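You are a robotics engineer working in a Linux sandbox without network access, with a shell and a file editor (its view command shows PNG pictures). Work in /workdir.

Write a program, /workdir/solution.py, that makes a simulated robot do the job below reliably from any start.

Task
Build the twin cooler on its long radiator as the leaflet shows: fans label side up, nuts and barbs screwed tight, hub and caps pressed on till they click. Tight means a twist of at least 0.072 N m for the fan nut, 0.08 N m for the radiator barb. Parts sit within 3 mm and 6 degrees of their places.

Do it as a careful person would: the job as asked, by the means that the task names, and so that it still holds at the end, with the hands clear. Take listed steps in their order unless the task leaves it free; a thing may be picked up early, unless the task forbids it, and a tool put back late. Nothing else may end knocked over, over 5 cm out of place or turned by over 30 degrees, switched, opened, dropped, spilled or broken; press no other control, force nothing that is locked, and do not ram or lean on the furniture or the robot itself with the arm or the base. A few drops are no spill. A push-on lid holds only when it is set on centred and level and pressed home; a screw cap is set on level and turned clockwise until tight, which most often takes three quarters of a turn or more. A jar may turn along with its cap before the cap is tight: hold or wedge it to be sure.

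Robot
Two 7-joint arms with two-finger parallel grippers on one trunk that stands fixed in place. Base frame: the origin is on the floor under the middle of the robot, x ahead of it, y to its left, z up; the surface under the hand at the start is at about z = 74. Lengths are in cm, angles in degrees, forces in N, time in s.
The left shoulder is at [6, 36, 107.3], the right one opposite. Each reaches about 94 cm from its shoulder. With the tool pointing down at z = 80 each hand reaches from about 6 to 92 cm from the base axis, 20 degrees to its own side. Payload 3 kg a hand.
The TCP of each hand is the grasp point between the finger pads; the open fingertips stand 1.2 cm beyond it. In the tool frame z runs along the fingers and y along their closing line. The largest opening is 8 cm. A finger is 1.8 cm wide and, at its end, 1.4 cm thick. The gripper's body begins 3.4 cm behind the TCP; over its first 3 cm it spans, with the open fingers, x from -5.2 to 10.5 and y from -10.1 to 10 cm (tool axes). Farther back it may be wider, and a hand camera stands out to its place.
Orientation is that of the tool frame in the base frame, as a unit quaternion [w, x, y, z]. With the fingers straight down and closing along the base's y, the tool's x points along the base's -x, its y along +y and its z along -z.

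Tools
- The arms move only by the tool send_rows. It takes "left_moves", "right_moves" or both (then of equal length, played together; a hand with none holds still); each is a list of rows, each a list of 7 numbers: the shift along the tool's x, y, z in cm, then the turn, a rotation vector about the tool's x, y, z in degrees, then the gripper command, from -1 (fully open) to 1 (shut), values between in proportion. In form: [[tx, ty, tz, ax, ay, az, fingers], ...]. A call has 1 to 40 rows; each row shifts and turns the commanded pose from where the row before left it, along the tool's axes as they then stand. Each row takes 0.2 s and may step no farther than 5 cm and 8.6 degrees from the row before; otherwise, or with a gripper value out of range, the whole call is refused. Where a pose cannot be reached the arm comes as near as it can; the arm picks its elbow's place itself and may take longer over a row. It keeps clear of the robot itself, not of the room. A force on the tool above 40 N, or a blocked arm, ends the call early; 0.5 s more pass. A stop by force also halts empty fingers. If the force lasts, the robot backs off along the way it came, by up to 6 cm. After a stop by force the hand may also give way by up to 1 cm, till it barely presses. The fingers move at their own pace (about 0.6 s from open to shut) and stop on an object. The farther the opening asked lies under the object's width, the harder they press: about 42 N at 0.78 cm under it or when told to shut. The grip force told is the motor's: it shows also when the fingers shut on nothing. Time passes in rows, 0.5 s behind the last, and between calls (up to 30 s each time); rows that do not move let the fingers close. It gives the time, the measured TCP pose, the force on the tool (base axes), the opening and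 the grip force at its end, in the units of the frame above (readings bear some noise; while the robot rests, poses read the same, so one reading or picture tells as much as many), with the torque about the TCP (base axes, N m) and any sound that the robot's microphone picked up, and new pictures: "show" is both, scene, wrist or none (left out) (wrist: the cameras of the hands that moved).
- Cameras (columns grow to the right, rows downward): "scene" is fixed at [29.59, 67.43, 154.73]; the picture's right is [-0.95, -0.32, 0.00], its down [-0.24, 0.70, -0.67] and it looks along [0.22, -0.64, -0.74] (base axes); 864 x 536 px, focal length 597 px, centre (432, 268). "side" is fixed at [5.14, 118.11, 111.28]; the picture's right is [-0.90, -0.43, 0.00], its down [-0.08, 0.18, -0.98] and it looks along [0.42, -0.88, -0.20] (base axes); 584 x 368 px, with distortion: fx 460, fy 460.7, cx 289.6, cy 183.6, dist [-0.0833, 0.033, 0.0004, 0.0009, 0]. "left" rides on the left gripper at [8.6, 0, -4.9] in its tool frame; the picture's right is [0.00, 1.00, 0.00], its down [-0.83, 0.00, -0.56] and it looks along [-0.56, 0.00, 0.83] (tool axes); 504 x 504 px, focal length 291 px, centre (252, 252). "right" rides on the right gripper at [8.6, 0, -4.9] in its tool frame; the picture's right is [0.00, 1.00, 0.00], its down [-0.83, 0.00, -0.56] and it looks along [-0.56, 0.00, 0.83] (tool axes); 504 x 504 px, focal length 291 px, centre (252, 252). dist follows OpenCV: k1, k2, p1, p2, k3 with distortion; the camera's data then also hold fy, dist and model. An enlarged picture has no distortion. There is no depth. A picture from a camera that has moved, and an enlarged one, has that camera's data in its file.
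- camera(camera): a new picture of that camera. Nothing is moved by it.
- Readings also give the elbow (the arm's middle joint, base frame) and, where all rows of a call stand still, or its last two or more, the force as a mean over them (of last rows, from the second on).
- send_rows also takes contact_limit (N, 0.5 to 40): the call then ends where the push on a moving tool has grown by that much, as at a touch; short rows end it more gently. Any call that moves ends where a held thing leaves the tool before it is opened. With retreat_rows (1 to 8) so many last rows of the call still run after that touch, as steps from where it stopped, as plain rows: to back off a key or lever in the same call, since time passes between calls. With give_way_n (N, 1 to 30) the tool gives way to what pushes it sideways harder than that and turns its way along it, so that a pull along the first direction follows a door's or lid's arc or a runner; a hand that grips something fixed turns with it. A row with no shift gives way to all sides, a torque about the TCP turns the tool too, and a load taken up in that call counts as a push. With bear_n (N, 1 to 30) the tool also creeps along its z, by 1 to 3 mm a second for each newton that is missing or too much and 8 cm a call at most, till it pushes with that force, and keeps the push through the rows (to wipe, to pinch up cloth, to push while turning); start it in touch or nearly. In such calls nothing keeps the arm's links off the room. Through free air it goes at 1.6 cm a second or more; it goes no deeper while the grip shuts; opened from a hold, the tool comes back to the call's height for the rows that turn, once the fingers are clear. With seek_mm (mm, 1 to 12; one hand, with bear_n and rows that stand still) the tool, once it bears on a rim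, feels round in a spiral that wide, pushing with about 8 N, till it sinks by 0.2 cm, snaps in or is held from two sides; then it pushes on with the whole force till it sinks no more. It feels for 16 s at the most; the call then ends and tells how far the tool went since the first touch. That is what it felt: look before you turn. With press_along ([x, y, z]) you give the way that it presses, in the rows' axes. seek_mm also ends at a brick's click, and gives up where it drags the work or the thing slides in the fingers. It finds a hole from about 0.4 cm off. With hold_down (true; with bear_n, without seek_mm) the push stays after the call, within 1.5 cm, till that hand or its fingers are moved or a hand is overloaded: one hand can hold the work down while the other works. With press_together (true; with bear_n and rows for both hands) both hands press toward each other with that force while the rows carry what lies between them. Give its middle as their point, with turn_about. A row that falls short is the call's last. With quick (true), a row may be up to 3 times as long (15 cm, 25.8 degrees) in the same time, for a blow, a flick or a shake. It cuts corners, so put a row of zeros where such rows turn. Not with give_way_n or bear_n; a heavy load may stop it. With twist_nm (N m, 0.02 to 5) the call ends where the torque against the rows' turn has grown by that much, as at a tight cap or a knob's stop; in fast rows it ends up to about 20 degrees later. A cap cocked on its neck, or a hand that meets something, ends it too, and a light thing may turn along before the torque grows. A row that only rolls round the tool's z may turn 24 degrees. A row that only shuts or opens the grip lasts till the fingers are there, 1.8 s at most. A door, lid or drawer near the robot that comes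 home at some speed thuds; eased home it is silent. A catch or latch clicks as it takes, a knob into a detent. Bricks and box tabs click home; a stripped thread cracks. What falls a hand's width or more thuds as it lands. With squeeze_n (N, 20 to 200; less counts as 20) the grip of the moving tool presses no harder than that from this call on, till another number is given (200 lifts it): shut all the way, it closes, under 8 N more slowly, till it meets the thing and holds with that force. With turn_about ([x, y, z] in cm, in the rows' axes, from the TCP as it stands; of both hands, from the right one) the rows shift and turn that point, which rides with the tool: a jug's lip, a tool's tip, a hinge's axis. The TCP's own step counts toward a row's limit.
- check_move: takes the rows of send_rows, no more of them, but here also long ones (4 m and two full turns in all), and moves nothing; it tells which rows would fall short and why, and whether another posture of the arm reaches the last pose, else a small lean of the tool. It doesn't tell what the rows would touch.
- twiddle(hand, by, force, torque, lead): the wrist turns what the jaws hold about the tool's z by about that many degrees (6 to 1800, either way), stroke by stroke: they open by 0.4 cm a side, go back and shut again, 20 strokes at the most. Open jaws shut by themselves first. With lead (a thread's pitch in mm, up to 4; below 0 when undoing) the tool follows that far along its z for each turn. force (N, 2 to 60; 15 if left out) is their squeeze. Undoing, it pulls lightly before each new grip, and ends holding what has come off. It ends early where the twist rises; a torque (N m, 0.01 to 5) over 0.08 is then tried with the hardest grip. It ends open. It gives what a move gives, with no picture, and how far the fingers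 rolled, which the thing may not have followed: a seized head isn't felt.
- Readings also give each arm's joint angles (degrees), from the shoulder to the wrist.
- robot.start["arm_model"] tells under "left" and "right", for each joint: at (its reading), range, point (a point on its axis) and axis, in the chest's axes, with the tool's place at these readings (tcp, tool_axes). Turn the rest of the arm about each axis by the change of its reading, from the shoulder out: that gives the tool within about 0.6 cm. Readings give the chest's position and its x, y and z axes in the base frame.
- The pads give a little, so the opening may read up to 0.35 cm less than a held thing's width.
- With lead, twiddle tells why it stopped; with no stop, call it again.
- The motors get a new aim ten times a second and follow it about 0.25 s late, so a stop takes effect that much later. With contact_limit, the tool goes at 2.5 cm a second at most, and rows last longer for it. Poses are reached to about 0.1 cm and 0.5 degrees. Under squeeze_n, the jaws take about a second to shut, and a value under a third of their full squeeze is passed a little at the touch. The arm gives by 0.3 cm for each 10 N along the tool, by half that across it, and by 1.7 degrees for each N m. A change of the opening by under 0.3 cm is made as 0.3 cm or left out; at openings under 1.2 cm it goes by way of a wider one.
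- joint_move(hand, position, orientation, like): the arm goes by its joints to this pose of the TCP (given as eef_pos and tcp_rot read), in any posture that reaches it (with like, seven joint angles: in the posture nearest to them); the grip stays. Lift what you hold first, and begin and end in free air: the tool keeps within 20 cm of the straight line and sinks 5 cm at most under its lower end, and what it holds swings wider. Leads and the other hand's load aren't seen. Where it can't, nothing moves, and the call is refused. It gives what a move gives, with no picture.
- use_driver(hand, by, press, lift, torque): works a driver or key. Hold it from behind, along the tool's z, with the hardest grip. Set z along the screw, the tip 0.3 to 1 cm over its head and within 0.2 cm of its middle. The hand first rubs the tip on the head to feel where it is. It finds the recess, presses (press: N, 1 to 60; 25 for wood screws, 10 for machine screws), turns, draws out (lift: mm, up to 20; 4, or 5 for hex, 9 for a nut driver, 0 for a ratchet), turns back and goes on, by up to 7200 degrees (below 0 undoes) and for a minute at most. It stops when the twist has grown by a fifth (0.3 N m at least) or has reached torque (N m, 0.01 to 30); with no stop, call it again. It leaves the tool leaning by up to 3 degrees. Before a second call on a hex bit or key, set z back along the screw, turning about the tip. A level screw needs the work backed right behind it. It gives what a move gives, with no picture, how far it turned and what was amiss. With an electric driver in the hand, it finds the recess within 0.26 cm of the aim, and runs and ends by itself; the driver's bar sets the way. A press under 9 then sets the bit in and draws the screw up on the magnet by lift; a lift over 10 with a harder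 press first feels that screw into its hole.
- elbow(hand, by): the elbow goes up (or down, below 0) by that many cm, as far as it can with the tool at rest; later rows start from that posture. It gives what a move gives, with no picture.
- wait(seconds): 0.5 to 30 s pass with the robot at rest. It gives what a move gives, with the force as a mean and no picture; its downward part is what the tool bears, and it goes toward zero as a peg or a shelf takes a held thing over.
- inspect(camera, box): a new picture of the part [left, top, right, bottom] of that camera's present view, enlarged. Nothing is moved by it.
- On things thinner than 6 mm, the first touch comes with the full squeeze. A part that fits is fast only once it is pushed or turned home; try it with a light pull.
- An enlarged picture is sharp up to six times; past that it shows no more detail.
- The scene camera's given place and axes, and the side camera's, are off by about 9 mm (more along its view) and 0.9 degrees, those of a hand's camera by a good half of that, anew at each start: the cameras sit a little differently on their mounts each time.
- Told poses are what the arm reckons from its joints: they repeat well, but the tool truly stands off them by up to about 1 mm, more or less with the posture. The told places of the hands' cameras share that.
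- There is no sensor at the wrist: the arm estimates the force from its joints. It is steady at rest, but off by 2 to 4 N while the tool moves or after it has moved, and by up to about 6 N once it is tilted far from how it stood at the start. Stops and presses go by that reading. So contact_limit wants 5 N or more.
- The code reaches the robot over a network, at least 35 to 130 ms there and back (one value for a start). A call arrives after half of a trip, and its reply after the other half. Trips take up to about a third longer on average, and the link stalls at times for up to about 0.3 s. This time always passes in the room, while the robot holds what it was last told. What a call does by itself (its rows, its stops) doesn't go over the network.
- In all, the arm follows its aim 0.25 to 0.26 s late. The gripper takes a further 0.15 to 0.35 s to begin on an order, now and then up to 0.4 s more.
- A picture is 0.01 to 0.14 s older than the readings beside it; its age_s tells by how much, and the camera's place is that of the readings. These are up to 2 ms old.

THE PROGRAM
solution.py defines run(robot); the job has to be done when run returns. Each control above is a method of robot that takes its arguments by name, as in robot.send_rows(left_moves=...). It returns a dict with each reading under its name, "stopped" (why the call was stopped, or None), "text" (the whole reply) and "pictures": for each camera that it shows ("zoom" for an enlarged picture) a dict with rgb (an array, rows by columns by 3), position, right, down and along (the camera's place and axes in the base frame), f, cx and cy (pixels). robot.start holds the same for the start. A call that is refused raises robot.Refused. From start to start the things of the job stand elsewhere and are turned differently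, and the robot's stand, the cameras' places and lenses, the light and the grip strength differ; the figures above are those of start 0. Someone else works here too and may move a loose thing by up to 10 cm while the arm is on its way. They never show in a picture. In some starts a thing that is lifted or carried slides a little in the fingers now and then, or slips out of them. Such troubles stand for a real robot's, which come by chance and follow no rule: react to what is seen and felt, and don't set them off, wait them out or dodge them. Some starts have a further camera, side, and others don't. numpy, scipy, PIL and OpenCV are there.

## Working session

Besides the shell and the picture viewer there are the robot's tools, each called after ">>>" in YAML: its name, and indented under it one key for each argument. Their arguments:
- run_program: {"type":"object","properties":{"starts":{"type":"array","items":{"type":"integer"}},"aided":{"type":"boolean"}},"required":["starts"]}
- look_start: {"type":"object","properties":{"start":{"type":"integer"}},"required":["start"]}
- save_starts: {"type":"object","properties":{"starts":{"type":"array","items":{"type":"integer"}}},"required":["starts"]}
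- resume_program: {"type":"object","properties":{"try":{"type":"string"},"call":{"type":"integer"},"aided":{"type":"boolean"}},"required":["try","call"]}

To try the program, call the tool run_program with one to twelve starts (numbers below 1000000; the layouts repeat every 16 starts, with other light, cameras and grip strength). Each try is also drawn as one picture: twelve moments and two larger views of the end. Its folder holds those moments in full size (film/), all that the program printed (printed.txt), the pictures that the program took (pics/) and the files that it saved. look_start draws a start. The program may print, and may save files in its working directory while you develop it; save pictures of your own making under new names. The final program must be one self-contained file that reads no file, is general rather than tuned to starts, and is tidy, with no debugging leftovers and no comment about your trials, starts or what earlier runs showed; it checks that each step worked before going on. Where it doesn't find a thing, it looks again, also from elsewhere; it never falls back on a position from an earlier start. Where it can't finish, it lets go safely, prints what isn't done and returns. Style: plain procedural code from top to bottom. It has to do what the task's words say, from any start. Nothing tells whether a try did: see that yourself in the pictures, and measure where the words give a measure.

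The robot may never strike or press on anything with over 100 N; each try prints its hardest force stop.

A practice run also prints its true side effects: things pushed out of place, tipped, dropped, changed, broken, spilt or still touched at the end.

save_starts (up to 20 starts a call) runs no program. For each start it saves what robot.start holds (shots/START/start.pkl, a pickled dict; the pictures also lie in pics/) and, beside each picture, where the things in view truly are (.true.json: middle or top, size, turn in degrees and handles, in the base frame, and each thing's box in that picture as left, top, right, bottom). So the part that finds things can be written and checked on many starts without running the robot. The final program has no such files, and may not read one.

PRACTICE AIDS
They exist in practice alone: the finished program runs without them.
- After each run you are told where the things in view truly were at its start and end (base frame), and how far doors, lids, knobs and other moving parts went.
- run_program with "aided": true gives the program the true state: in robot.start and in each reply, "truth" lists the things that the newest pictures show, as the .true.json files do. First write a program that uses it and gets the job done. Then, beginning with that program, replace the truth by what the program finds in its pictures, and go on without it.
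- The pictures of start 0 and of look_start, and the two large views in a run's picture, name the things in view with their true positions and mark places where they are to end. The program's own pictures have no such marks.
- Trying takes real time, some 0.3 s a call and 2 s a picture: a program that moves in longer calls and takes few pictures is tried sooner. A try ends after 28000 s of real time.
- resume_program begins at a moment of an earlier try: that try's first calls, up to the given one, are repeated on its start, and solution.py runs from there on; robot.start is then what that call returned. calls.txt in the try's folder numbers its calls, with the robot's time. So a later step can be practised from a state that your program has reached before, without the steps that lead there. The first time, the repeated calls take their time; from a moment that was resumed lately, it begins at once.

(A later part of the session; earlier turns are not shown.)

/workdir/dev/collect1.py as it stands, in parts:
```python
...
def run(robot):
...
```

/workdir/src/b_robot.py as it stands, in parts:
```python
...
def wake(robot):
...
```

>>> run_program:
  starts: [0,1,2,3,4,5,7,8,9,11,12,13]
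  aided: true

```text
start 0: the program ran to its end; ended at 56 s after 80 calls; force stops 0; side effects: none; picture: runs/007_start0/film.png
truly, at the start (base frame, cm): long radiator middle [65.5, -8.8, 77.7], turned 85.0 degrees; fan shroud middle [44.3, 0.3, 74.5], turned -93.0 degrees; radiator fan middle [60.9, 17.4, 75.2], turned -116.0 degrees; finger guard middle [42.8, 14.4, 74.7], turned -90.0 degrees; fan shroud middle [44.7, -13.7, 74.5], turned -91.0 degrees; radiator fan middle [60.3, -33.3, 75.2], turned -90.0 degrees; finger guard middle [45.0, -31.9, 74.7], turned -85.0 degrees; radiator barb middle [76.8, -45.9, 75.0], turned -64.0 degrees; radiator barb middle [40.3, -49.4, 75.0], turned 165.0 degrees; fan hub middle [76.3, 35.1, 74.8], turned 88.0 degrees; fan nut middle [37.5, 24.7, 74.8], turned -51.0 degrees; fan nut middle [36.0, 34.3, 74.8], turned -175.0 degrees; fan nut middle [53.4, 33.7, 74.8], turned 62.0 degrees; fan nut middle [35.0, 2.3, 74.8], turned 173.0 degrees; stud cap middle [41.5, -41.0, 74.6], turned 123.0 degrees; stud cap middle [47.0, -50.3, 74.6], turned -30.0 degrees
truly, at the end (base frame, cm): long radiator middle [65.5, -8.8, 77.7], turned 85.0 degrees; fan shroud middle [44.3, 0.3, 74.5], turned -93.0 degrees; radiator fan middle [60.9, 17.4, 75.2], turned -116.0 degrees; finger guard middle [42.8, 14.4, 74.7], turned -90.0 degrees; fan shroud middle [44.7, -13.7, 74.5], turned -91.0 degrees; radiator fan middle [60.3, -33.3, 75.2], turned -90.0 degrees; finger guard middle [45.0, -31.9, 74.7], turned -85.0 degrees; radiator barb middle [76.8, -45.9, 75.0], turned -64.0 degrees; radiator barb middle [40.3, -49.4, 75.0], turned 165.0 degrees; fan hub middle [76.3, 35.1, 74.8], turned 88.0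 degrees; fan nut middle [37.5, 24.7, 74.8], turned -51.0 degrees; fan nut middle [36.0, 34.3, 74.8], turned -175.0 degrees; fan nut middle [53.4, 33.7, 74.8], turned 62.0 degrees; fan nut middle [35.0, 2.3, 74.8], turned 173.0 degrees; stud cap middle [41.5, -41.0, 74.6], turned 123.0 degrees; stud cap middle [47.0, -50.3, 74.6], turned -30.0 degrees

start 1: the program ran to its end; ended at 54 s after 80 calls; force stops 0; side effects: none; picture: runs/007_start1/film.png
truly, at the start (base frame, cm): long radiator middle [65.4, -13.6, 77.7], turned -91.0 degrees; fan shroud middle [45.1, -7.0, 74.5], turned 93.0 degrees; radiator fan middle [66.2, 12.1, 75.2], turned -90.0 degrees; finger guard middle [50.0, 9.3, 74.7], turned -91.0 degrees; fan shroud middle [50.7, -21.5, 74.5], turned -83.0 degrees; radiator fan middle [64.9, -38.7, 75.2], turned -94.0 degrees; finger guard middle [49.8, -36.8, 74.7], turned -95.0 degrees; radiator barb middle [63.2, -58.0, 75.0], turned -82.0 degrees; radiator barb middle [54.0, -58.2, 75.0], turned -35.0 degrees; fan hub middle [88.1, 19.2, 74.8], turned 16.0 degrees; fan nut middle [65.0, 29.5, 74.8], turned -113.0 degrees; fan nut middle [41.3, 18.9, 74.8], turned -179.0 degrees; fan nut middle [47.7, 28.4, 74.8], turned -170.0 degrees; fan nut middle [75.3, 14.2, 74.8], turned 104.0 degrees; stud cap middle [39.9, -30.6, 74.6], turned 180.0 degrees; stud cap middle [54.8, -53.2, 74.6], turned 169.0 degrees
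truly, at the end (base frame, cm): long radiator middle [65.4, -13.6, 77.7], turned -91.0 degrees; fan shroud middle [45.1, -7.0, 74.5], turned 93.0 degrees; radiator fan middle [66.2, 12.1, 75.2], turned -90.0 degrees; finger guard middle [50.0, 9.3, 74.7], turned -91.0 degrees; fan shroud middle [50.7, -21.5, 74.5], turned -83.0 degrees; radiator fan middle [64.9, -38.7, 75.2], turned -94.0 degrees; finger guard middle [49.8, -36.8, 74.7], turned -95.0 degrees; radiator barb middle [63.2, -58.0, 75.0], turned -82.0 degrees; radiator barb middle [54.0, -58.2, 75.0], turned -35.0 degrees; fan hub middle [88.1, 19.2, 74.8], turned 16.0 degrees; fan nut middle [65.0, 29.5, 74.8], turned -113.0 degrees; fan nut middle [41.3, 18.9, 74.8], turned -179.0 degrees; fan nut middle [47.7, 28.4, 74.8], turned -170.0 degrees; fan nut middle [75.3, 14.2, 74.8], turned 104.0 degrees; stud cap middle [39.9, -30.6, 74.6], turned 180.0 degrees; stud cap middle [54.8, -53.2, 74.6], turned 169.0 degrees

start 2: the program ran to its end; ended at 63 s after 80 calls; force stops 1, the hardest at 40 N; side effects: none; picture: runs/007_start2/film.png
truly, at the start (base frame, cm): long radiator middle [49.5, -3.5, 77.7], turned -90.0 degrees; fan shroud middle [33.5, 2.7, 74.5], turned -119.0 degrees; radiator fan middle [52.1, 20.9, 75.2], turned 25.0 degrees; finger guard middle [34.7, 22.2, 74.7], turned -92.0 degrees; fan shroud middle [34.2, -23.7, 74.5], turned -90.0 degrees; radiator fan middle [67.7, -41.2, 75.2], turned 175.0 degrees; finger guard middle [49.0, -26.7, 74.7], turned -180.0 degrees; radiator barb middle [39.8, -34.8, 75.0], turned 170.0 degrees; radiator barb middle [53.9, -49.4, 75.0], turned -168.0 degrees; fan hub middle [50.1, 32.8, 75.2], turned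 -30.0 degrees; fan nut middle [43.6, 33.9, 75.2], turned 150.0 degrees; fan nut middle [28.9, 35.5, 74.8], turned 46.0 degrees; fan nut middle [63.0, 28.7, 74.8], turned 133.0 degrees; fan nut middle [68.3, 21.3, 74.8], turned -163.0 degrees; stud cap middle [34.7, -35.4, 74.6], turned 68.0 degrees; stud cap middle [60.0, -29.6, 74.6], turned -177.0 degrees
truly, at the end (base frame, cm): long radiator middle [49.5, -3.5, 77.7], turned -90.0 degrees; fan shroud middle [33.5, 2.7, 74.5], turned -119.0 degrees; radiator fan middle [52.1, 20.9, 75.2], turned 25.0 degrees; finger guard middle [34.7, 22.2, 74.7], turned -92.0 degrees; fan shroud middle [34.2, -23.7, 74.5], turned -90.0 degrees; radiator fan middle [67.7, -41.2, 75.2], turned 175.0 degrees; finger guard middle [49.0, -26.7, 74.7], turned -180.0 degrees; radiator barb middle [39.8, -34.8, 75.0], turned 170.0 degrees; radiator barb middle [53.9, -49.4, 75.0], turned -168.0 degrees; fan hub middle [50.1, 32.8, 75.2], turned -30.0 degrees; fan nut middle [43.6, 33.9, 75.2], turned 150.0 degrees; fan nut middle [28.9, 35.5, 74.8], turned 46.0 degrees; fan nut middle [63.0, 28.7, 74.8], turned 133.0 degrees; fan nut middle [68.3, 21.3, 74.8], turned -163.0 degrees; stud cap middle [34.7, -35.4, 74.6], turned 68.0 degrees; stud cap middle [60.0, -29.6, 74.6], turned -177.0 degrees

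start 3: the program ran to its end; ended at 61 s after 80 calls; force stops 1, the hardest at 40 N; side effects: none; picture: runs/007_start3/film.png
truly, at the start (base frame, cm): long radiator middle [54.4, -2.8, 77.7], turned -97.0 degrees; fan shroud middle [37.5, 3.2, 74.5], turned -93.0 degrees; radiator fan middle [55.2, 22.0, 75.2], turned -95.0 degrees; finger guard middle [36.5, 21.4, 74.7], turned -63.0 degrees; fan shroud middle [36.9, -11.1, 74.5], turned -87.0 degrees; radiator fan middle [56.4, -26.8, 75.2], turned -179.0 degrees; finger guard middle [37.1, -28.0, 74.7], turned 32.0 degrees; radiator barb middle [55.7, -47.4, 75.0], turned 6.0 degrees; radiator barb middle [68.3, -43.4, 75.0], turned 85.0 degrees; fan hub middle [47.9, 39.0, 74.8], turned 99.0 degrees; fan nut middle [70.6, 18.5, 74.8], turned -6.0 degrees; fan nut middle [70.1, 25.6, 74.8], turned -179.0 degrees; fan nut middle [59.0, 32.9, 75.2], turned -83.0 degrees; fan nut middle [55.2, 39.4, 74.8], turned -138.0 degrees; stud cap middle [39.6, -39.4, 75.0], turned 12.0 degrees; stud cap middle [39.6, -46.7, 74.6], turned 33.0 degrees
truly, at the end (base frame, cm): long radiator middle [54.4, -2.8, 77.7], turned -97.0 degrees; fan shroud middle [37.5, 3.2, 74.5], turned -93.0 degrees; radiator fan middle [55.2, 22.0, 75.2], turned -95.0 degrees; finger guard middle [36.5, 21.4, 74.7], turned -63.0 degrees; fan shroud middle [36.9, -11.1, 74.5], turned -87.0 degrees; radiator fan middle [56.4, -26.8, 75.2], turned -179.0 degrees; finger guard middle [37.1, -28.0, 74.7], turned 32.0 degrees; radiator barb middle [55.7, -47.4, 75.0], turned 6.0 degrees; radiator barb middle [68.3, -43.4, 75.0], turned 85.0 degrees; fan hub middle [47.9, 39.0, 74.8], turned 99.0 degrees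; fan nut middle [70.6, 18.5, 74.8], turned -6.0 degrees; fan nut middle [70.1, 25.6, 74.8], turned -179.0 degrees; fan nut middle [59.0, 32.9, 75.2], turned -83.0 degrees; fan nut middle [55.2, 39.4, 74.8], turned -138.0 degrees; stud cap middle [39.6, -39.4, 75.0], turned 12.0 degrees; stud cap middle [39.6, -46.7, 74.6], turned 33.0 degrees

start 4: the program crashed; ended at 0 s after 1 calls; force stops 0; side effects: none; picture: runs/007_start4/film.png
truly, at the start (base frame, cm): long radiator middle [64.9, -8.5, 77.7], turned -90.0 degrees; fan shroud middle [49.4, -2.0, 74.5], turned -82.0 degrees; radiator fan middle [63.8, 17.8, 75.2], turned -84.0 degrees; finger guard middle [47.7, 15.0, 74.7], turned -3.0 degrees; fan shroud middle [51.3, -16.6, 74.5], turned -90.0 degrees; radiator fan middle [72.4, -33.7, 75.2], turned -178.0 degrees; finger guard middle [56.6, -33.2, 74.7], turned -81.0 degrees; radiator barb middle [88.5, -42.5, 75.0], turned 132.0 degrees; radiator barb middle [82.1, -41.1, 75.0], turned 162.0 degrees; fan hub middle [67.7, 33.2, 74.8], turned -85.0 degrees; fan nut middle [58.4, 32.8, 74.8], turned 14.0 degrees; fan nut middle [53.0, 23.8, 74.8], turned 9.0 degrees; fan nut middle [75.7, 29.0, 74.8], turned -1.0 degrees; fan nut middle [75.9, 8.2, 74.8], turned -151.0 degrees; stud cap middle [66.0, -49.4, 74.6], turned -65.0 degrees; stud cap middle [75.3, -17.8, 74.6], turned 109.0 degrees
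truly, at the end (base frame, cm): long radiator middle [64.9, -8.5, 77.7], turned -90.0 degrees; fan shroud middle [49.4, -2.0, 74.5], turned -82.0 degrees; radiator fan middle [63.8, 17.8, 75.2], turned -84.0 degrees; finger guard middle [47.7, 15.0, 74.7], turned -3.0 degrees; fan shroud middle [51.3, -16.6, 74.5], turned -90.0 degrees; radiator fan middle [72.4, -33.7, 75.2], turned -178.0 degrees; finger guard middle [56.6, -33.2, 74.7], turned -81.0 degrees; radiator barb middle [88.5, -42.5, 75.0], turned 132.0 degrees; radiator barb middle [82.1, -41.1, 75.0], turned 162.0 degrees; fan hub middle [67.7, 33.2, 74.8], turned -85.0 degrees; fan nut middle [58.4, 32.8, 74.8], turned 14.0 degrees; fan nut middle [53.0, 23.8, 74.8], turned 9.0 degrees; fan nut middle [75.7, 29.0, 74.8], turned -1.0 degrees; fan nut middle [75.9, 8.2, 74.8], turned -151.0 degrees; stud cap middle [66.0, -49.4, 74.6], turned -65.0 degrees; stud cap middle [75.3, -17.8, 74.6], turned 109.0 degrees
Traceback (most recent call last):
  File "solution.py", line 220, in run
    move('left',(42,25,108,0,34)); move('right',(42,-40,108,0,34))
    ~~~~^^^^^^^^^^^^^^^^^^^^^^^^^
  File "solution.py", line 143, in move
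    reply = call("send_rows", **{hand + "_moves": rows_through(arm.command, part, arm.fingers)}, **options)
  File "solution.py", line 94, in call
    reply = getattr(job.robot, control)(**arguments)
Refused: -1.0025 is not a number from -1 to 1

start 5: the program crashed; ended at 0 s after 1 calls; force stops 0; side effects: none; picture: runs/007_start5/film.png
truly, at the start (base frame, cm): long radiator middle [57.6, -14.2, 77.7], turned -92.0 degrees; fan shroud middle [40.6, -4.9, 74.5], turned -83.0 degrees; radiator fan middle [53.2, 12.4, 75.2], turned -84.0 degrees; finger guard middle [36.8, 13.8, 74.7], turned 10.0 degrees; fan shroud middle [39.8, -24.6, 74.5], turned 86.0 degrees; radiator fan middle [60.3, -39.5, 75.2], turned -49.0 degrees; finger guard middle [38.3, -39.3, 74.7], turned -82.0 degrees; radiator barb middle [81.1, -45.0, 75.0], turned -80.0 degrees; radiator barb middle [69.3, -57.8, 75.0], turned -71.0 degrees; fan hub middle [76.8, 13.7, 74.8], turned -133.0 degrees; fan nut middle [30.7, -6.9, 74.8], turned -7.0 degrees; fan nut middle [63.6, 11.2, 74.8], turned -140.0 degrees; fan nut middle [75.6, 6.4, 74.8], turned 146.0 degrees; fan nut middle [39.7, 30.1, 74.8], turned 9.0 degrees; stud cap middle [68.7, -50.5, 74.6], turned 64.0 degrees; stud cap middle [50.1, -58.8, 74.6], turned 81.0 degrees
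truly, at the end (base frame, cm): long radiator middle [57.6, -14.2, 77.7], turned -92.0 degrees; fan shroud middle [40.6, -4.9, 74.5], turned -83.0 degrees; radiator fan middle [53.2, 12.4, 75.2], turned -84.0 degrees; finger guard middle [36.8, 13.8, 74.7], turned 10.0 degrees; fan shroud middle [39.8, -24.6, 74.5], turned 86.0 degrees; radiator fan middle [60.3, -39.5, 75.2], turned -49.0 degrees; finger guard middle [38.3, -39.3, 74.7], turned -82.0 degrees; radiator barb middle [81.1, -45.0, 75.0], turned -80.0 degrees; radiator barb middle [69.3, -57.8, 75.0], turned -71.0 degrees; fan hub middle [76.8, 13.7, 74.8], turned -133.0 degrees; fan nut middle [30.7, -6.9, 74.8], turned -7.0 degrees; fan nut middle [63.6, 11.2, 74.8], turned -140.0 degrees; fan nut middle [75.6, 6.4, 74.8], turned 146.0 degrees; fan nut middle [39.7, 30.1, 74.8], turned 9.0 degrees; stud cap middle [68.7, -50.5, 74.6], turned 64.0 degrees; stud cap middle [50.1, -58.8, 74.6], turned 81.0 degrees
Traceback (most recent call last):
  File "solution.py", line 220, in run
    move('left',(42,25,108,0,34)); move('right',(42,-40,108,0,34))
    ~~~~^^^^^^^^^^^^^^^^^^^^^^^^^
  File "solution.py", line 143, in move
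    reply = call("send_rows", **{hand + "_moves": rows_through(arm.command, part, arm.fingers)}, **options)
  File "solution.py", line 94, in call
    reply = getattr(job.robot, control)(**arguments)
Refused: -1.0025 is not a number from -1 to 1

start 7: the program ran to its end; ended at 55 s after 80 calls; force stops 0; side effects: none; picture: runs/007_start7/film.png
truly, at the start (base frame, cm): long radiator middle [65.6, -20.6, 77.7], turned -90.0 degrees; fan shroud middle [48.3, -11.3, 74.5], turned -92.0 degrees; radiator fan middle [69.7, 3.3, 75.2], turned 171.0 degrees; finger guard middle [47.2, 4.0, 74.7], turned -6.0 degrees; fan shroud middle [47.6, -25.5, 74.5], turned -90.0 degrees; radiator fan middle [88.7, -56.0, 75.2], turned 109.0 degrees; finger guard middle [50.4, -45.1, 74.7], turned -113.0 degrees; radiator barb middle [48.7, -63.7, 75.0], turned -127.0 degrees; radiator barb middle [43.6, -58.9, 75.0], turned 159.0 degrees; fan hub middle [89.2, 15.7, 74.8], turned -172.0 degrees; fan nut middle [57.6, 18.8, 75.2], turned 82.0 degrees; fan nut middle [77.1, 24.2, 74.8], turned 152.0 degrees; fan nut middle [77.4, 13.0, 74.8], turned -121.0 degrees; fan nut middle [50.8, 23.4, 74.8], turned -134.0 degrees; stud cap middle [53.9, -60.1, 74.6], turned -15.0 degrees; stud cap middle [77.2, -31.1, 74.6], turned -159.0 degrees
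truly, at the end (base frame, cm): long radiator middle [65.6, -20.6, 77.7], turned -90.0 degrees; fan shroud middle [48.3, -11.3, 74.5], turned -92.0 degrees; radiator fan middle [69.7, 3.3, 75.2], turned 171.0 degrees; finger guard middle [47.2, 4.0, 74.7], turned -6.0 degrees; fan shroud middle [47.6, -25.5, 74.5], turned -90.0 degrees; radiator fan middle [88.7, -56.0, 75.2], turned 109.0 degrees; finger guard middle [50.4, -45.1, 74.7], turned -113.0 degrees; radiator barb middle [48.7, -63.7, 75.0], turned -127.0 degrees; radiator barb middle [43.6, -58.9, 75.0], turned 159.0 degrees; fan hub middle [89.2, 15.7, 74.8], turned -172.0 degrees; fan nut middle [57.6, 18.8, 75.2], turned 82.0 degrees; fan nut middle [77.1, 24.2, 74.8], turned 152.0 degrees; fan nut middle [77.4, 13.0, 74.8], turned -121.0 degrees; fan nut middle [50.8, 23.4, 74.8], turned -134.0 degrees; stud cap middle [53.9, -60.1, 74.6], turned -15.0 degrees; stud cap middle [77.2, -31.1, 74.6], turned -159.0 degrees

start 8: the program crashed; ended at 0 s after 1 calls; force stops 0; side effects: none; picture: runs/007_start8/film.png
truly, at the start (base frame, cm): long radiator middle [54.5, -18.5, 77.7], turned -90.0 degrees; fan shroud middle [37.9, -10.0, 74.5], turned 74.0 degrees; radiator fan middle [58.1, 5.2, 75.2], turned 88.0 degrees; finger guard middle [37.4, 7.3, 74.7], turned -97.0 degrees; fan shroud middle [39.1, -26.6, 74.5], turned -96.0 degrees; radiator fan middle [57.8, -42.8, 75.2], turned -21.0 degrees; finger guard middle [41.3, -43.0, 74.7], turned -94.0 degrees; radiator barb middle [31.8, -59.0, 75.0], turned -29.0 degrees; radiator barb middle [52.9, -61.3, 75.0], turned 154.0 degrees; fan hub middle [63.8, 21.6, 75.0], turned 90.0 degrees; fan nut middle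 [70.8, 13.9, 74.8], turned -19.0 degrees; fan nut middle [52.9, 16.9, 75.2], turned -152.0 degrees; fan nut middle [33.9, 15.9, 74.8], turned -80.0 degrees; fan nut middle [55.5, 24.0, 74.8], turned -50.0 degrees; stud cap middle [51.9, -51.6, 74.6], turned 39.0 degrees; stud cap middle [43.0, -62.7, 74.6], turned -46.0 degrees
truly, at the end (base frame, cm): long radiator middle [54.5, -18.5, 77.7], turned -90.0 degrees; fan shroud middle [37.9, -10.0, 74.5], turned 74.0 degrees; radiator fan middle [58.1, 5.2, 75.2], turned 88.0 degrees; finger guard middle [37.4, 7.3, 74.7], turned -97.0 degrees; fan shroud middle [39.1, -26.6, 74.5], turned -96.0 degrees; radiator fan middle [57.8, -42.8, 75.2], turned -21.0 degrees; finger guard middle [41.3, -43.0, 74.7], turned -94.0 degrees; radiator barb middle [31.8, -59.0, 75.0], turned -29.0 degrees; radiator barb middle [52.9, -61.3, 75.0], turned 154.0 degrees; fan hub middle [63.8, 21.6, 75.0], turned 90.0 degrees; fan nut middle [70.8, 13.9, 74.8], turned -19.0 degrees; fan nut middle [52.9, 16.9, 75.2], turned -152.0 degrees; fan nut middle [33.9, 15.9, 74.8], turned -80.0 degrees; fan nut middle [55.5, 24.0, 74.8], turned -50.0 degrees; stud cap middle [51.9, -51.6, 74.6], turned 39.0 degrees; stud cap middle [43.0, -62.7, 74.6], turned -46.0 degrees
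Traceback (most recent call last):
  File "solution.py", line 220, in run
    move('left',(42,25,108,0,34)); move('right',(42,-40,108,0,34))
    ~~~~^^^^^^^^^^^^^^^^^^^^^^^^^
  File "solution.py", line 143, in move
    reply = call("send_rows", **{hand + "_moves": rows_through(arm.command, part, arm.fingers)}, **options)
  File "solution.py", line 94, in call
    reply = getattr(job.robot, control)(**arguments)
Refused: -1.0025 is not a number from -1 to 1

start 9: the program ran to its end; ended at 58 s after 80 calls; force stops 0; side effects: none; picture: runs/007_start9/film.png
truly, at the start (base frame, cm): long radiator middle [70.6, -3.2, 77.7], turned 84.0 degrees; fan shroud middle [49.8, 4.0, 74.5], turned -92.0 degrees; radiator fan middle [69.6, 21.5, 75.2], turned -18.0 degrees; finger guard middle [48.0, 18.5, 74.7], turned -92.0 degrees; fan shroud middle [49.6, -11.8, 74.5], turned -19.0 degrees; radiator fan middle [88.0, -33.9, 75.2], turned -103.0 degrees; finger guard middle [48.0, -29.7, 74.7], turned 29.0 degrees; radiator barb middle [66.4, -23.3, 75.0], turned -139.0 degrees; radiator barb middle [55.5, -48.0, 75.0], turned -26.0 degrees; fan hub middle [76.0, 39.4, 74.8], turned 95.0 degrees; fan nut middle [51.9, 27.7, 74.8], turned -114.0 degrees; fan nut middle [67.6, 38.5, 74.8], turned 102.0 degrees; fan nut middle [59.1, 11.1, 74.8], turned -140.0 degrees; fan nut middle [59.4, 28.1, 74.8], turned 161.0 degrees; stud cap middle [76.3, -48.9, 74.6], turned 179.0 degrees; stud cap middle [81.5, -22.0, 74.6], turned -78.0 degrees
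truly, at the end (base frame, cm): long radiator middle [70.6, -3.2, 77.7], turned 84.0 degrees; fan shroud middle [49.8, 4.0, 74.5], turned -92.0 degrees; radiator fan middle [69.6, 21.5, 75.2], turned -18.0 degrees; finger guard middle [48.0, 18.5, 74.7], turned -92.0 degrees; fan shroud middle [49.6, -11.8, 74.5], turned -19.0 degrees; radiator fan middle [88.0, -33.9, 75.2], turned -103.0 degrees; finger guard middle [48.0, -29.7, 74.7], turned 29.0 degrees; radiator barb middle [66.4, -23.3, 75.0], turned -139.0 degrees; radiator barb middle [55.5, -48.0, 75.0], turned -26.0 degrees; fan hub middle [76.0, 39.4, 74.8], turned 95.0 degrees; fan nut middle [51.9, 27.7, 74.8], turned -114.0 degrees; fan nut middle [67.6, 38.5, 74.8], turned 102.0 degrees; fan nut middle [59.1, 11.1, 74.8], turned -140.0 degrees; fan nut middle [59.4, 28.1, 74.8], turned 161.0 degrees; stud cap middle [76.3, -48.9, 74.6], turned 179.0 degrees; stud cap middle [81.5, -22.0, 74.6], turned -78.0 degrees

start 11: the program ran to its end; ended at 56 s after 80 calls; force stops 0; side effects: none; picture: runs/007_start11/film.png
truly, at the start (base frame, cm): long radiator middle [64.6, -2.4, 77.7], turned -93.0 degrees; fan shroud middle [48.8, 6.2, 74.5], turned 5.0 degrees; radiator fan middle [64.1, 21.7, 75.2], turned -83.0 degrees; finger guard middle [48.2, 21.5, 74.7], turned -79.0 degrees; fan shroud middle [49.8, -11.5, 74.5], turned -86.0 degrees; radiator fan middle [67.1, -27.7, 75.2], turned -86.0 degrees; finger guard middle [50.8, -28.3, 74.7], turned 159.0 degrees; radiator barb middle [56.6, -40.3, 75.4], turned -147.0 degrees; radiator barb middle [81.3, -40.7, 75.0], turned 28.0 degrees; fan hub middle [77.0, 13.3, 74.8], turned 3.0 degrees; fan nut middle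 [44.1, 32.1, 74.8], turned 93.0 degrees; fan nut middle [74.3, 20.3, 74.8], turned -179.0 degrees; fan nut middle [72.8, 38.4, 74.8], turned 15.0 degrees; fan nut middle [75.6, 27.6, 74.8], turned -150.0 degrees; stud cap middle [60.7, -50.0, 74.6], turned -58.0 degrees; stud cap middle [52.2, -40.6, 75.0], turned 94.0 degrees
truly, at the end (base frame, cm): long radiator middle [64.6, -2.4, 77.7], turned -93.0 degrees; fan shroud middle [48.8, 6.2, 74.5], turned 5.0 degrees; radiator fan middle [64.1, 21.7, 75.2], turned -83.0 degrees; finger guard middle [48.2, 21.5, 74.7], turned -79.0 degrees; fan shroud middle [49.8, -11.5, 74.5], turned -86.0 degrees; radiator fan middle [67.1, -27.7, 75.2], turned -86.0 degrees; finger guard middle [50.8, -28.3, 74.7], turned 159.0 degrees; radiator barb middle [56.6, -40.3, 75.4], turned -147.0 degrees; radiator barb middle [81.3, -40.7, 75.0], turned 28.0 degrees; fan hub middle [77.0, 13.3, 74.8], turned 3.0 degrees; fan nut middle [44.1, 32.1, 74.8], turned 93.0 degrees; fan nut middle [74.3, 20.3, 74.8], turned -179.0 degrees; fan nut middle [72.8, 38.4, 74.8], turned 15.0 degrees; fan nut middle [75.6, 27.6, 74.8], turned -150.0 degrees; stud cap middle [60.7, -50.0, 74.6], turned -58.0 degrees; stud cap middle [52.2, -40.6, 75.0], turned 94.0 degrees

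start 12: the program ran to its end; ended at 54 s after 80 calls; force stops 0; side effects: none; picture: runs/007_start12/film.png
truly, at the start (base frame, cm): long radiator middle [61.1, -23.3, 77.7], turned -88.0 degrees; fan shroud middle [42.8, -13.1, 74.5], turned -88.0 degrees; radiator fan middle [61.7, 1.3, 75.2], turned -90.0 degrees; finger guard middle [45.1, 2.1, 74.7], turned -75.0 degrees; fan shroud middle [42.8, -30.6, 74.5], turned -158.0 degrees; radiator fan middle [60.5, -48.5, 75.2], turned -94.0 degrees; finger guard middle [44.2, -47.6, 74.7], turned -90.0 degrees; radiator barb middle [66.6, -63.2, 75.0], turned 3.0 degrees; radiator barb middle [52.0, -66.9, 75.0], turned 106.0 degrees; fan hub middle [64.1, 19.1, 74.8], turned 148.0 degrees; fan nut middle [36.6, 17.9, 74.8], turned 60.0 degrees; fan nut middle [34.4, 2.5, 74.8], turned -6.0 degrees; fan nut middle [42.4, 18.4, 74.8], turned 176.0 degrees; fan nut middle [36.8, 13.2, 74.8], turned -170.0 degrees; stud cap middle [35.2, -45.0, 74.6], turned -174.0 degrees; stud cap middle [78.2, -61.6, 74.6], turned 160.0 degrees
truly, at the end (base frame, cm): long radiator middle [61.1, -23.3, 77.7], turned -88.0 degrees; fan shroud middle [42.8, -13.1, 74.5], turned -88.0 degrees; radiator fan middle [61.7, 1.3, 75.2], turned -90.0 degrees; finger guard middle [45.1, 2.1, 74.7], turned -75.0 degrees; fan shroud middle [42.8, -30.6, 74.5], turned -158.0 degrees; radiator fan middle [60.5, -48.5, 75.2], turned -94.0 degrees; finger guard middle [44.2, -47.6, 74.7], turned -90.0 degrees; radiator barb middle [66.6, -63.2, 75.0], turned 3.0 degrees; radiator barb middle [52.0, -66.9, 75.0], turned 106.0 degrees; fan hub middle [64.1, 19.1, 74.8], turned 148.0 degrees; fan nut middle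 [36.6, 17.9, 74.8], turned 60.0 degrees; fan nut middle [34.4, 2.5, 74.8], turned -6.0 degrees; fan nut middle [42.4, 18.4, 74.8], turned 176.0 degrees; fan nut middle [36.8, 13.2, 74.8], turned -170.0 degrees; stud cap middle [35.2, -45.0, 74.6], turned -174.0 degrees; stud cap middle [78.2, -61.6, 74.6], turned 160.0 degrees

start 13: the program ran to its end; ended at 55 s after 80 calls; force stops 0; side effects: none; picture: runs/007_start13/film.png
truly, at the start (base frame, cm): long radiator middle [63.7, -2.8, 77.7], turned -94.0 degrees; fan shroud middle [45.8, 3.7, 74.5], turned -89.0 degrees; radiator fan middle [67.2, 21.5, 75.2], turned -176.0 degrees; finger guard middle [45.1, 20.4, 74.7], turned 123.0 degrees; fan shroud middle [45.6, -12.4, 74.5], turned -96.0 degrees; radiator fan middle [60.6, -28.3, 75.2], turned -92.0 degrees; finger guard middle [42.7, -28.4, 74.7], turned 164.0 degrees; radiator barb middle [80.2, -40.2, 75.0], turned -2.0 degrees; radiator barb middle [57.4, -42.9, 75.0], turned -13.0 degrees; fan hub middle [54.9, 36.8, 75.0], turned 90.0 degrees; fan nut middle [58.0, 26.0, 74.8], turned -101.0 degrees; fan nut middle [38.9, 36.1, 74.8], turned 115.0 degrees; fan nut middle [80.1, 34.2, 74.8], turned -34.0 degrees; fan nut middle [79.0, 30.2, 74.8], turned -21.0 degrees; stud cap middle [79.8, -28.4, 74.6], turned -73.0 degrees; stud cap middle [90.2, -25.1, 74.6], turned 108.0 degrees
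truly, at the end (base frame, cm): long radiator middle [63.7, -2.8, 77.7], turned -94.0 degrees; fan shroud middle [45.8, 3.7, 74.5], turned -89.0 degrees; radiator fan middle [67.2, 21.5, 75.2], turned -176.0 degrees; finger guard middle [45.1, 20.4, 74.7], turned 123.0 degrees; fan shroud middle [45.6, -12.4, 74.5], turned -96.0 degrees; radiator fan middle [60.6, -28.3, 75.2], turned -92.0 degrees; finger guard middle [42.7, -28.4, 74.7], turned 164.0 degrees; radiator barb middle [80.2, -40.2, 75.0], turned -2.0 degrees; radiator barb middle [57.4, -42.9, 75.0], turned -13.0 degrees; fan hub middle [54.9, 36.8, 75.0], turned 90.0 degrees; fan nut middle [58.0, 26.0, 74.8], turned -101.0 degrees; fan nut middle [38.9, 36.1, 74.8], turned 115.0 degrees; fan nut middle [80.1, 34.2, 74.8], turned -34.0 degrees; fan nut middle [79.0, 30.2, 74.8], turned -21.0 degrees; stud cap middle [79.8, -28.4, 74.6], turned -73.0 degrees; stud cap middle [90.2, -25.1, 74.6], turned 108.0 degrees
```

```bash
cd /workdir; du -sh runs/007*|head -3; df -h /workdir | tail -1
```

```text
63M	runs/007_start0
64M	runs/007_start1
61M	runs/007_start11
/dev/vda        252G  2.2G   79G   3% /
```

```bash
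cd /workdir; grep -n -i "stop" runs/007_start[23]/calls.txt; tail -n 2 runs/007_start2/calls.txt; cat > dev/off.py <<'EOF'
"""offline helpers"""
import sys, glob, pickle, json, numpy as np, cv2, time
from PIL import Image
np.set_printoptions(precision=2, suppress=True, linewidth=170)
exec(''.join(open(f).read() for f in sorted(glob.glob('/workdir/src/*.py'))))
class Fake: pass
def load(run):
    s=int(run.split('start')[-1]); r=Fake(); r.start=pickle.load(open(f'/workdir/shots/{s%16}/start.pkl','rb')); wake(r)
    L=[(t,Record(**v)) for t,v in pickle.load(open(run+'/log.pkl','rb'))]
    return L
def truth(s):
    T={}
    for c in ('scene','left','right','side'):
        for t in json.load(open(f'/workdir/shots/{s%16}/pics/000_{c}.true.json'))['things']: T[(t['name'],*t['centre'])]=t
    return list(T.values())
def sheet(ims,name='/workdir/pics/a.png',n=3,size=None,gamma=1):
    ims=[cv2.resize(i,size,interpolation=cv2.INTER_AREA) if size else i for i in ims]
    ims=[(255*(i/255.)**gamma).astype(np.uint8) for i in ims]
    while len(ims)%n: ims.append(np.zeros_like(ims[0]))
    Image.fromarray(np.vstack([np.hstack(ims[i:i+n]) for i in range(0,len(ims),n)])).save(name)
EOF
python3 - <<'EOF'
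exec(open('dev/off.py').read())
ims=[]
for s in (2,12,7):
    L=load(f'runs/007_start{s}'); ims+=[v.rgb for t,v in L if t=='survey']
sheet(ims,n=4,size=(420,420))
EOF
```

```text
79 59.5 s inspect
80 62.7 s send_rows
```

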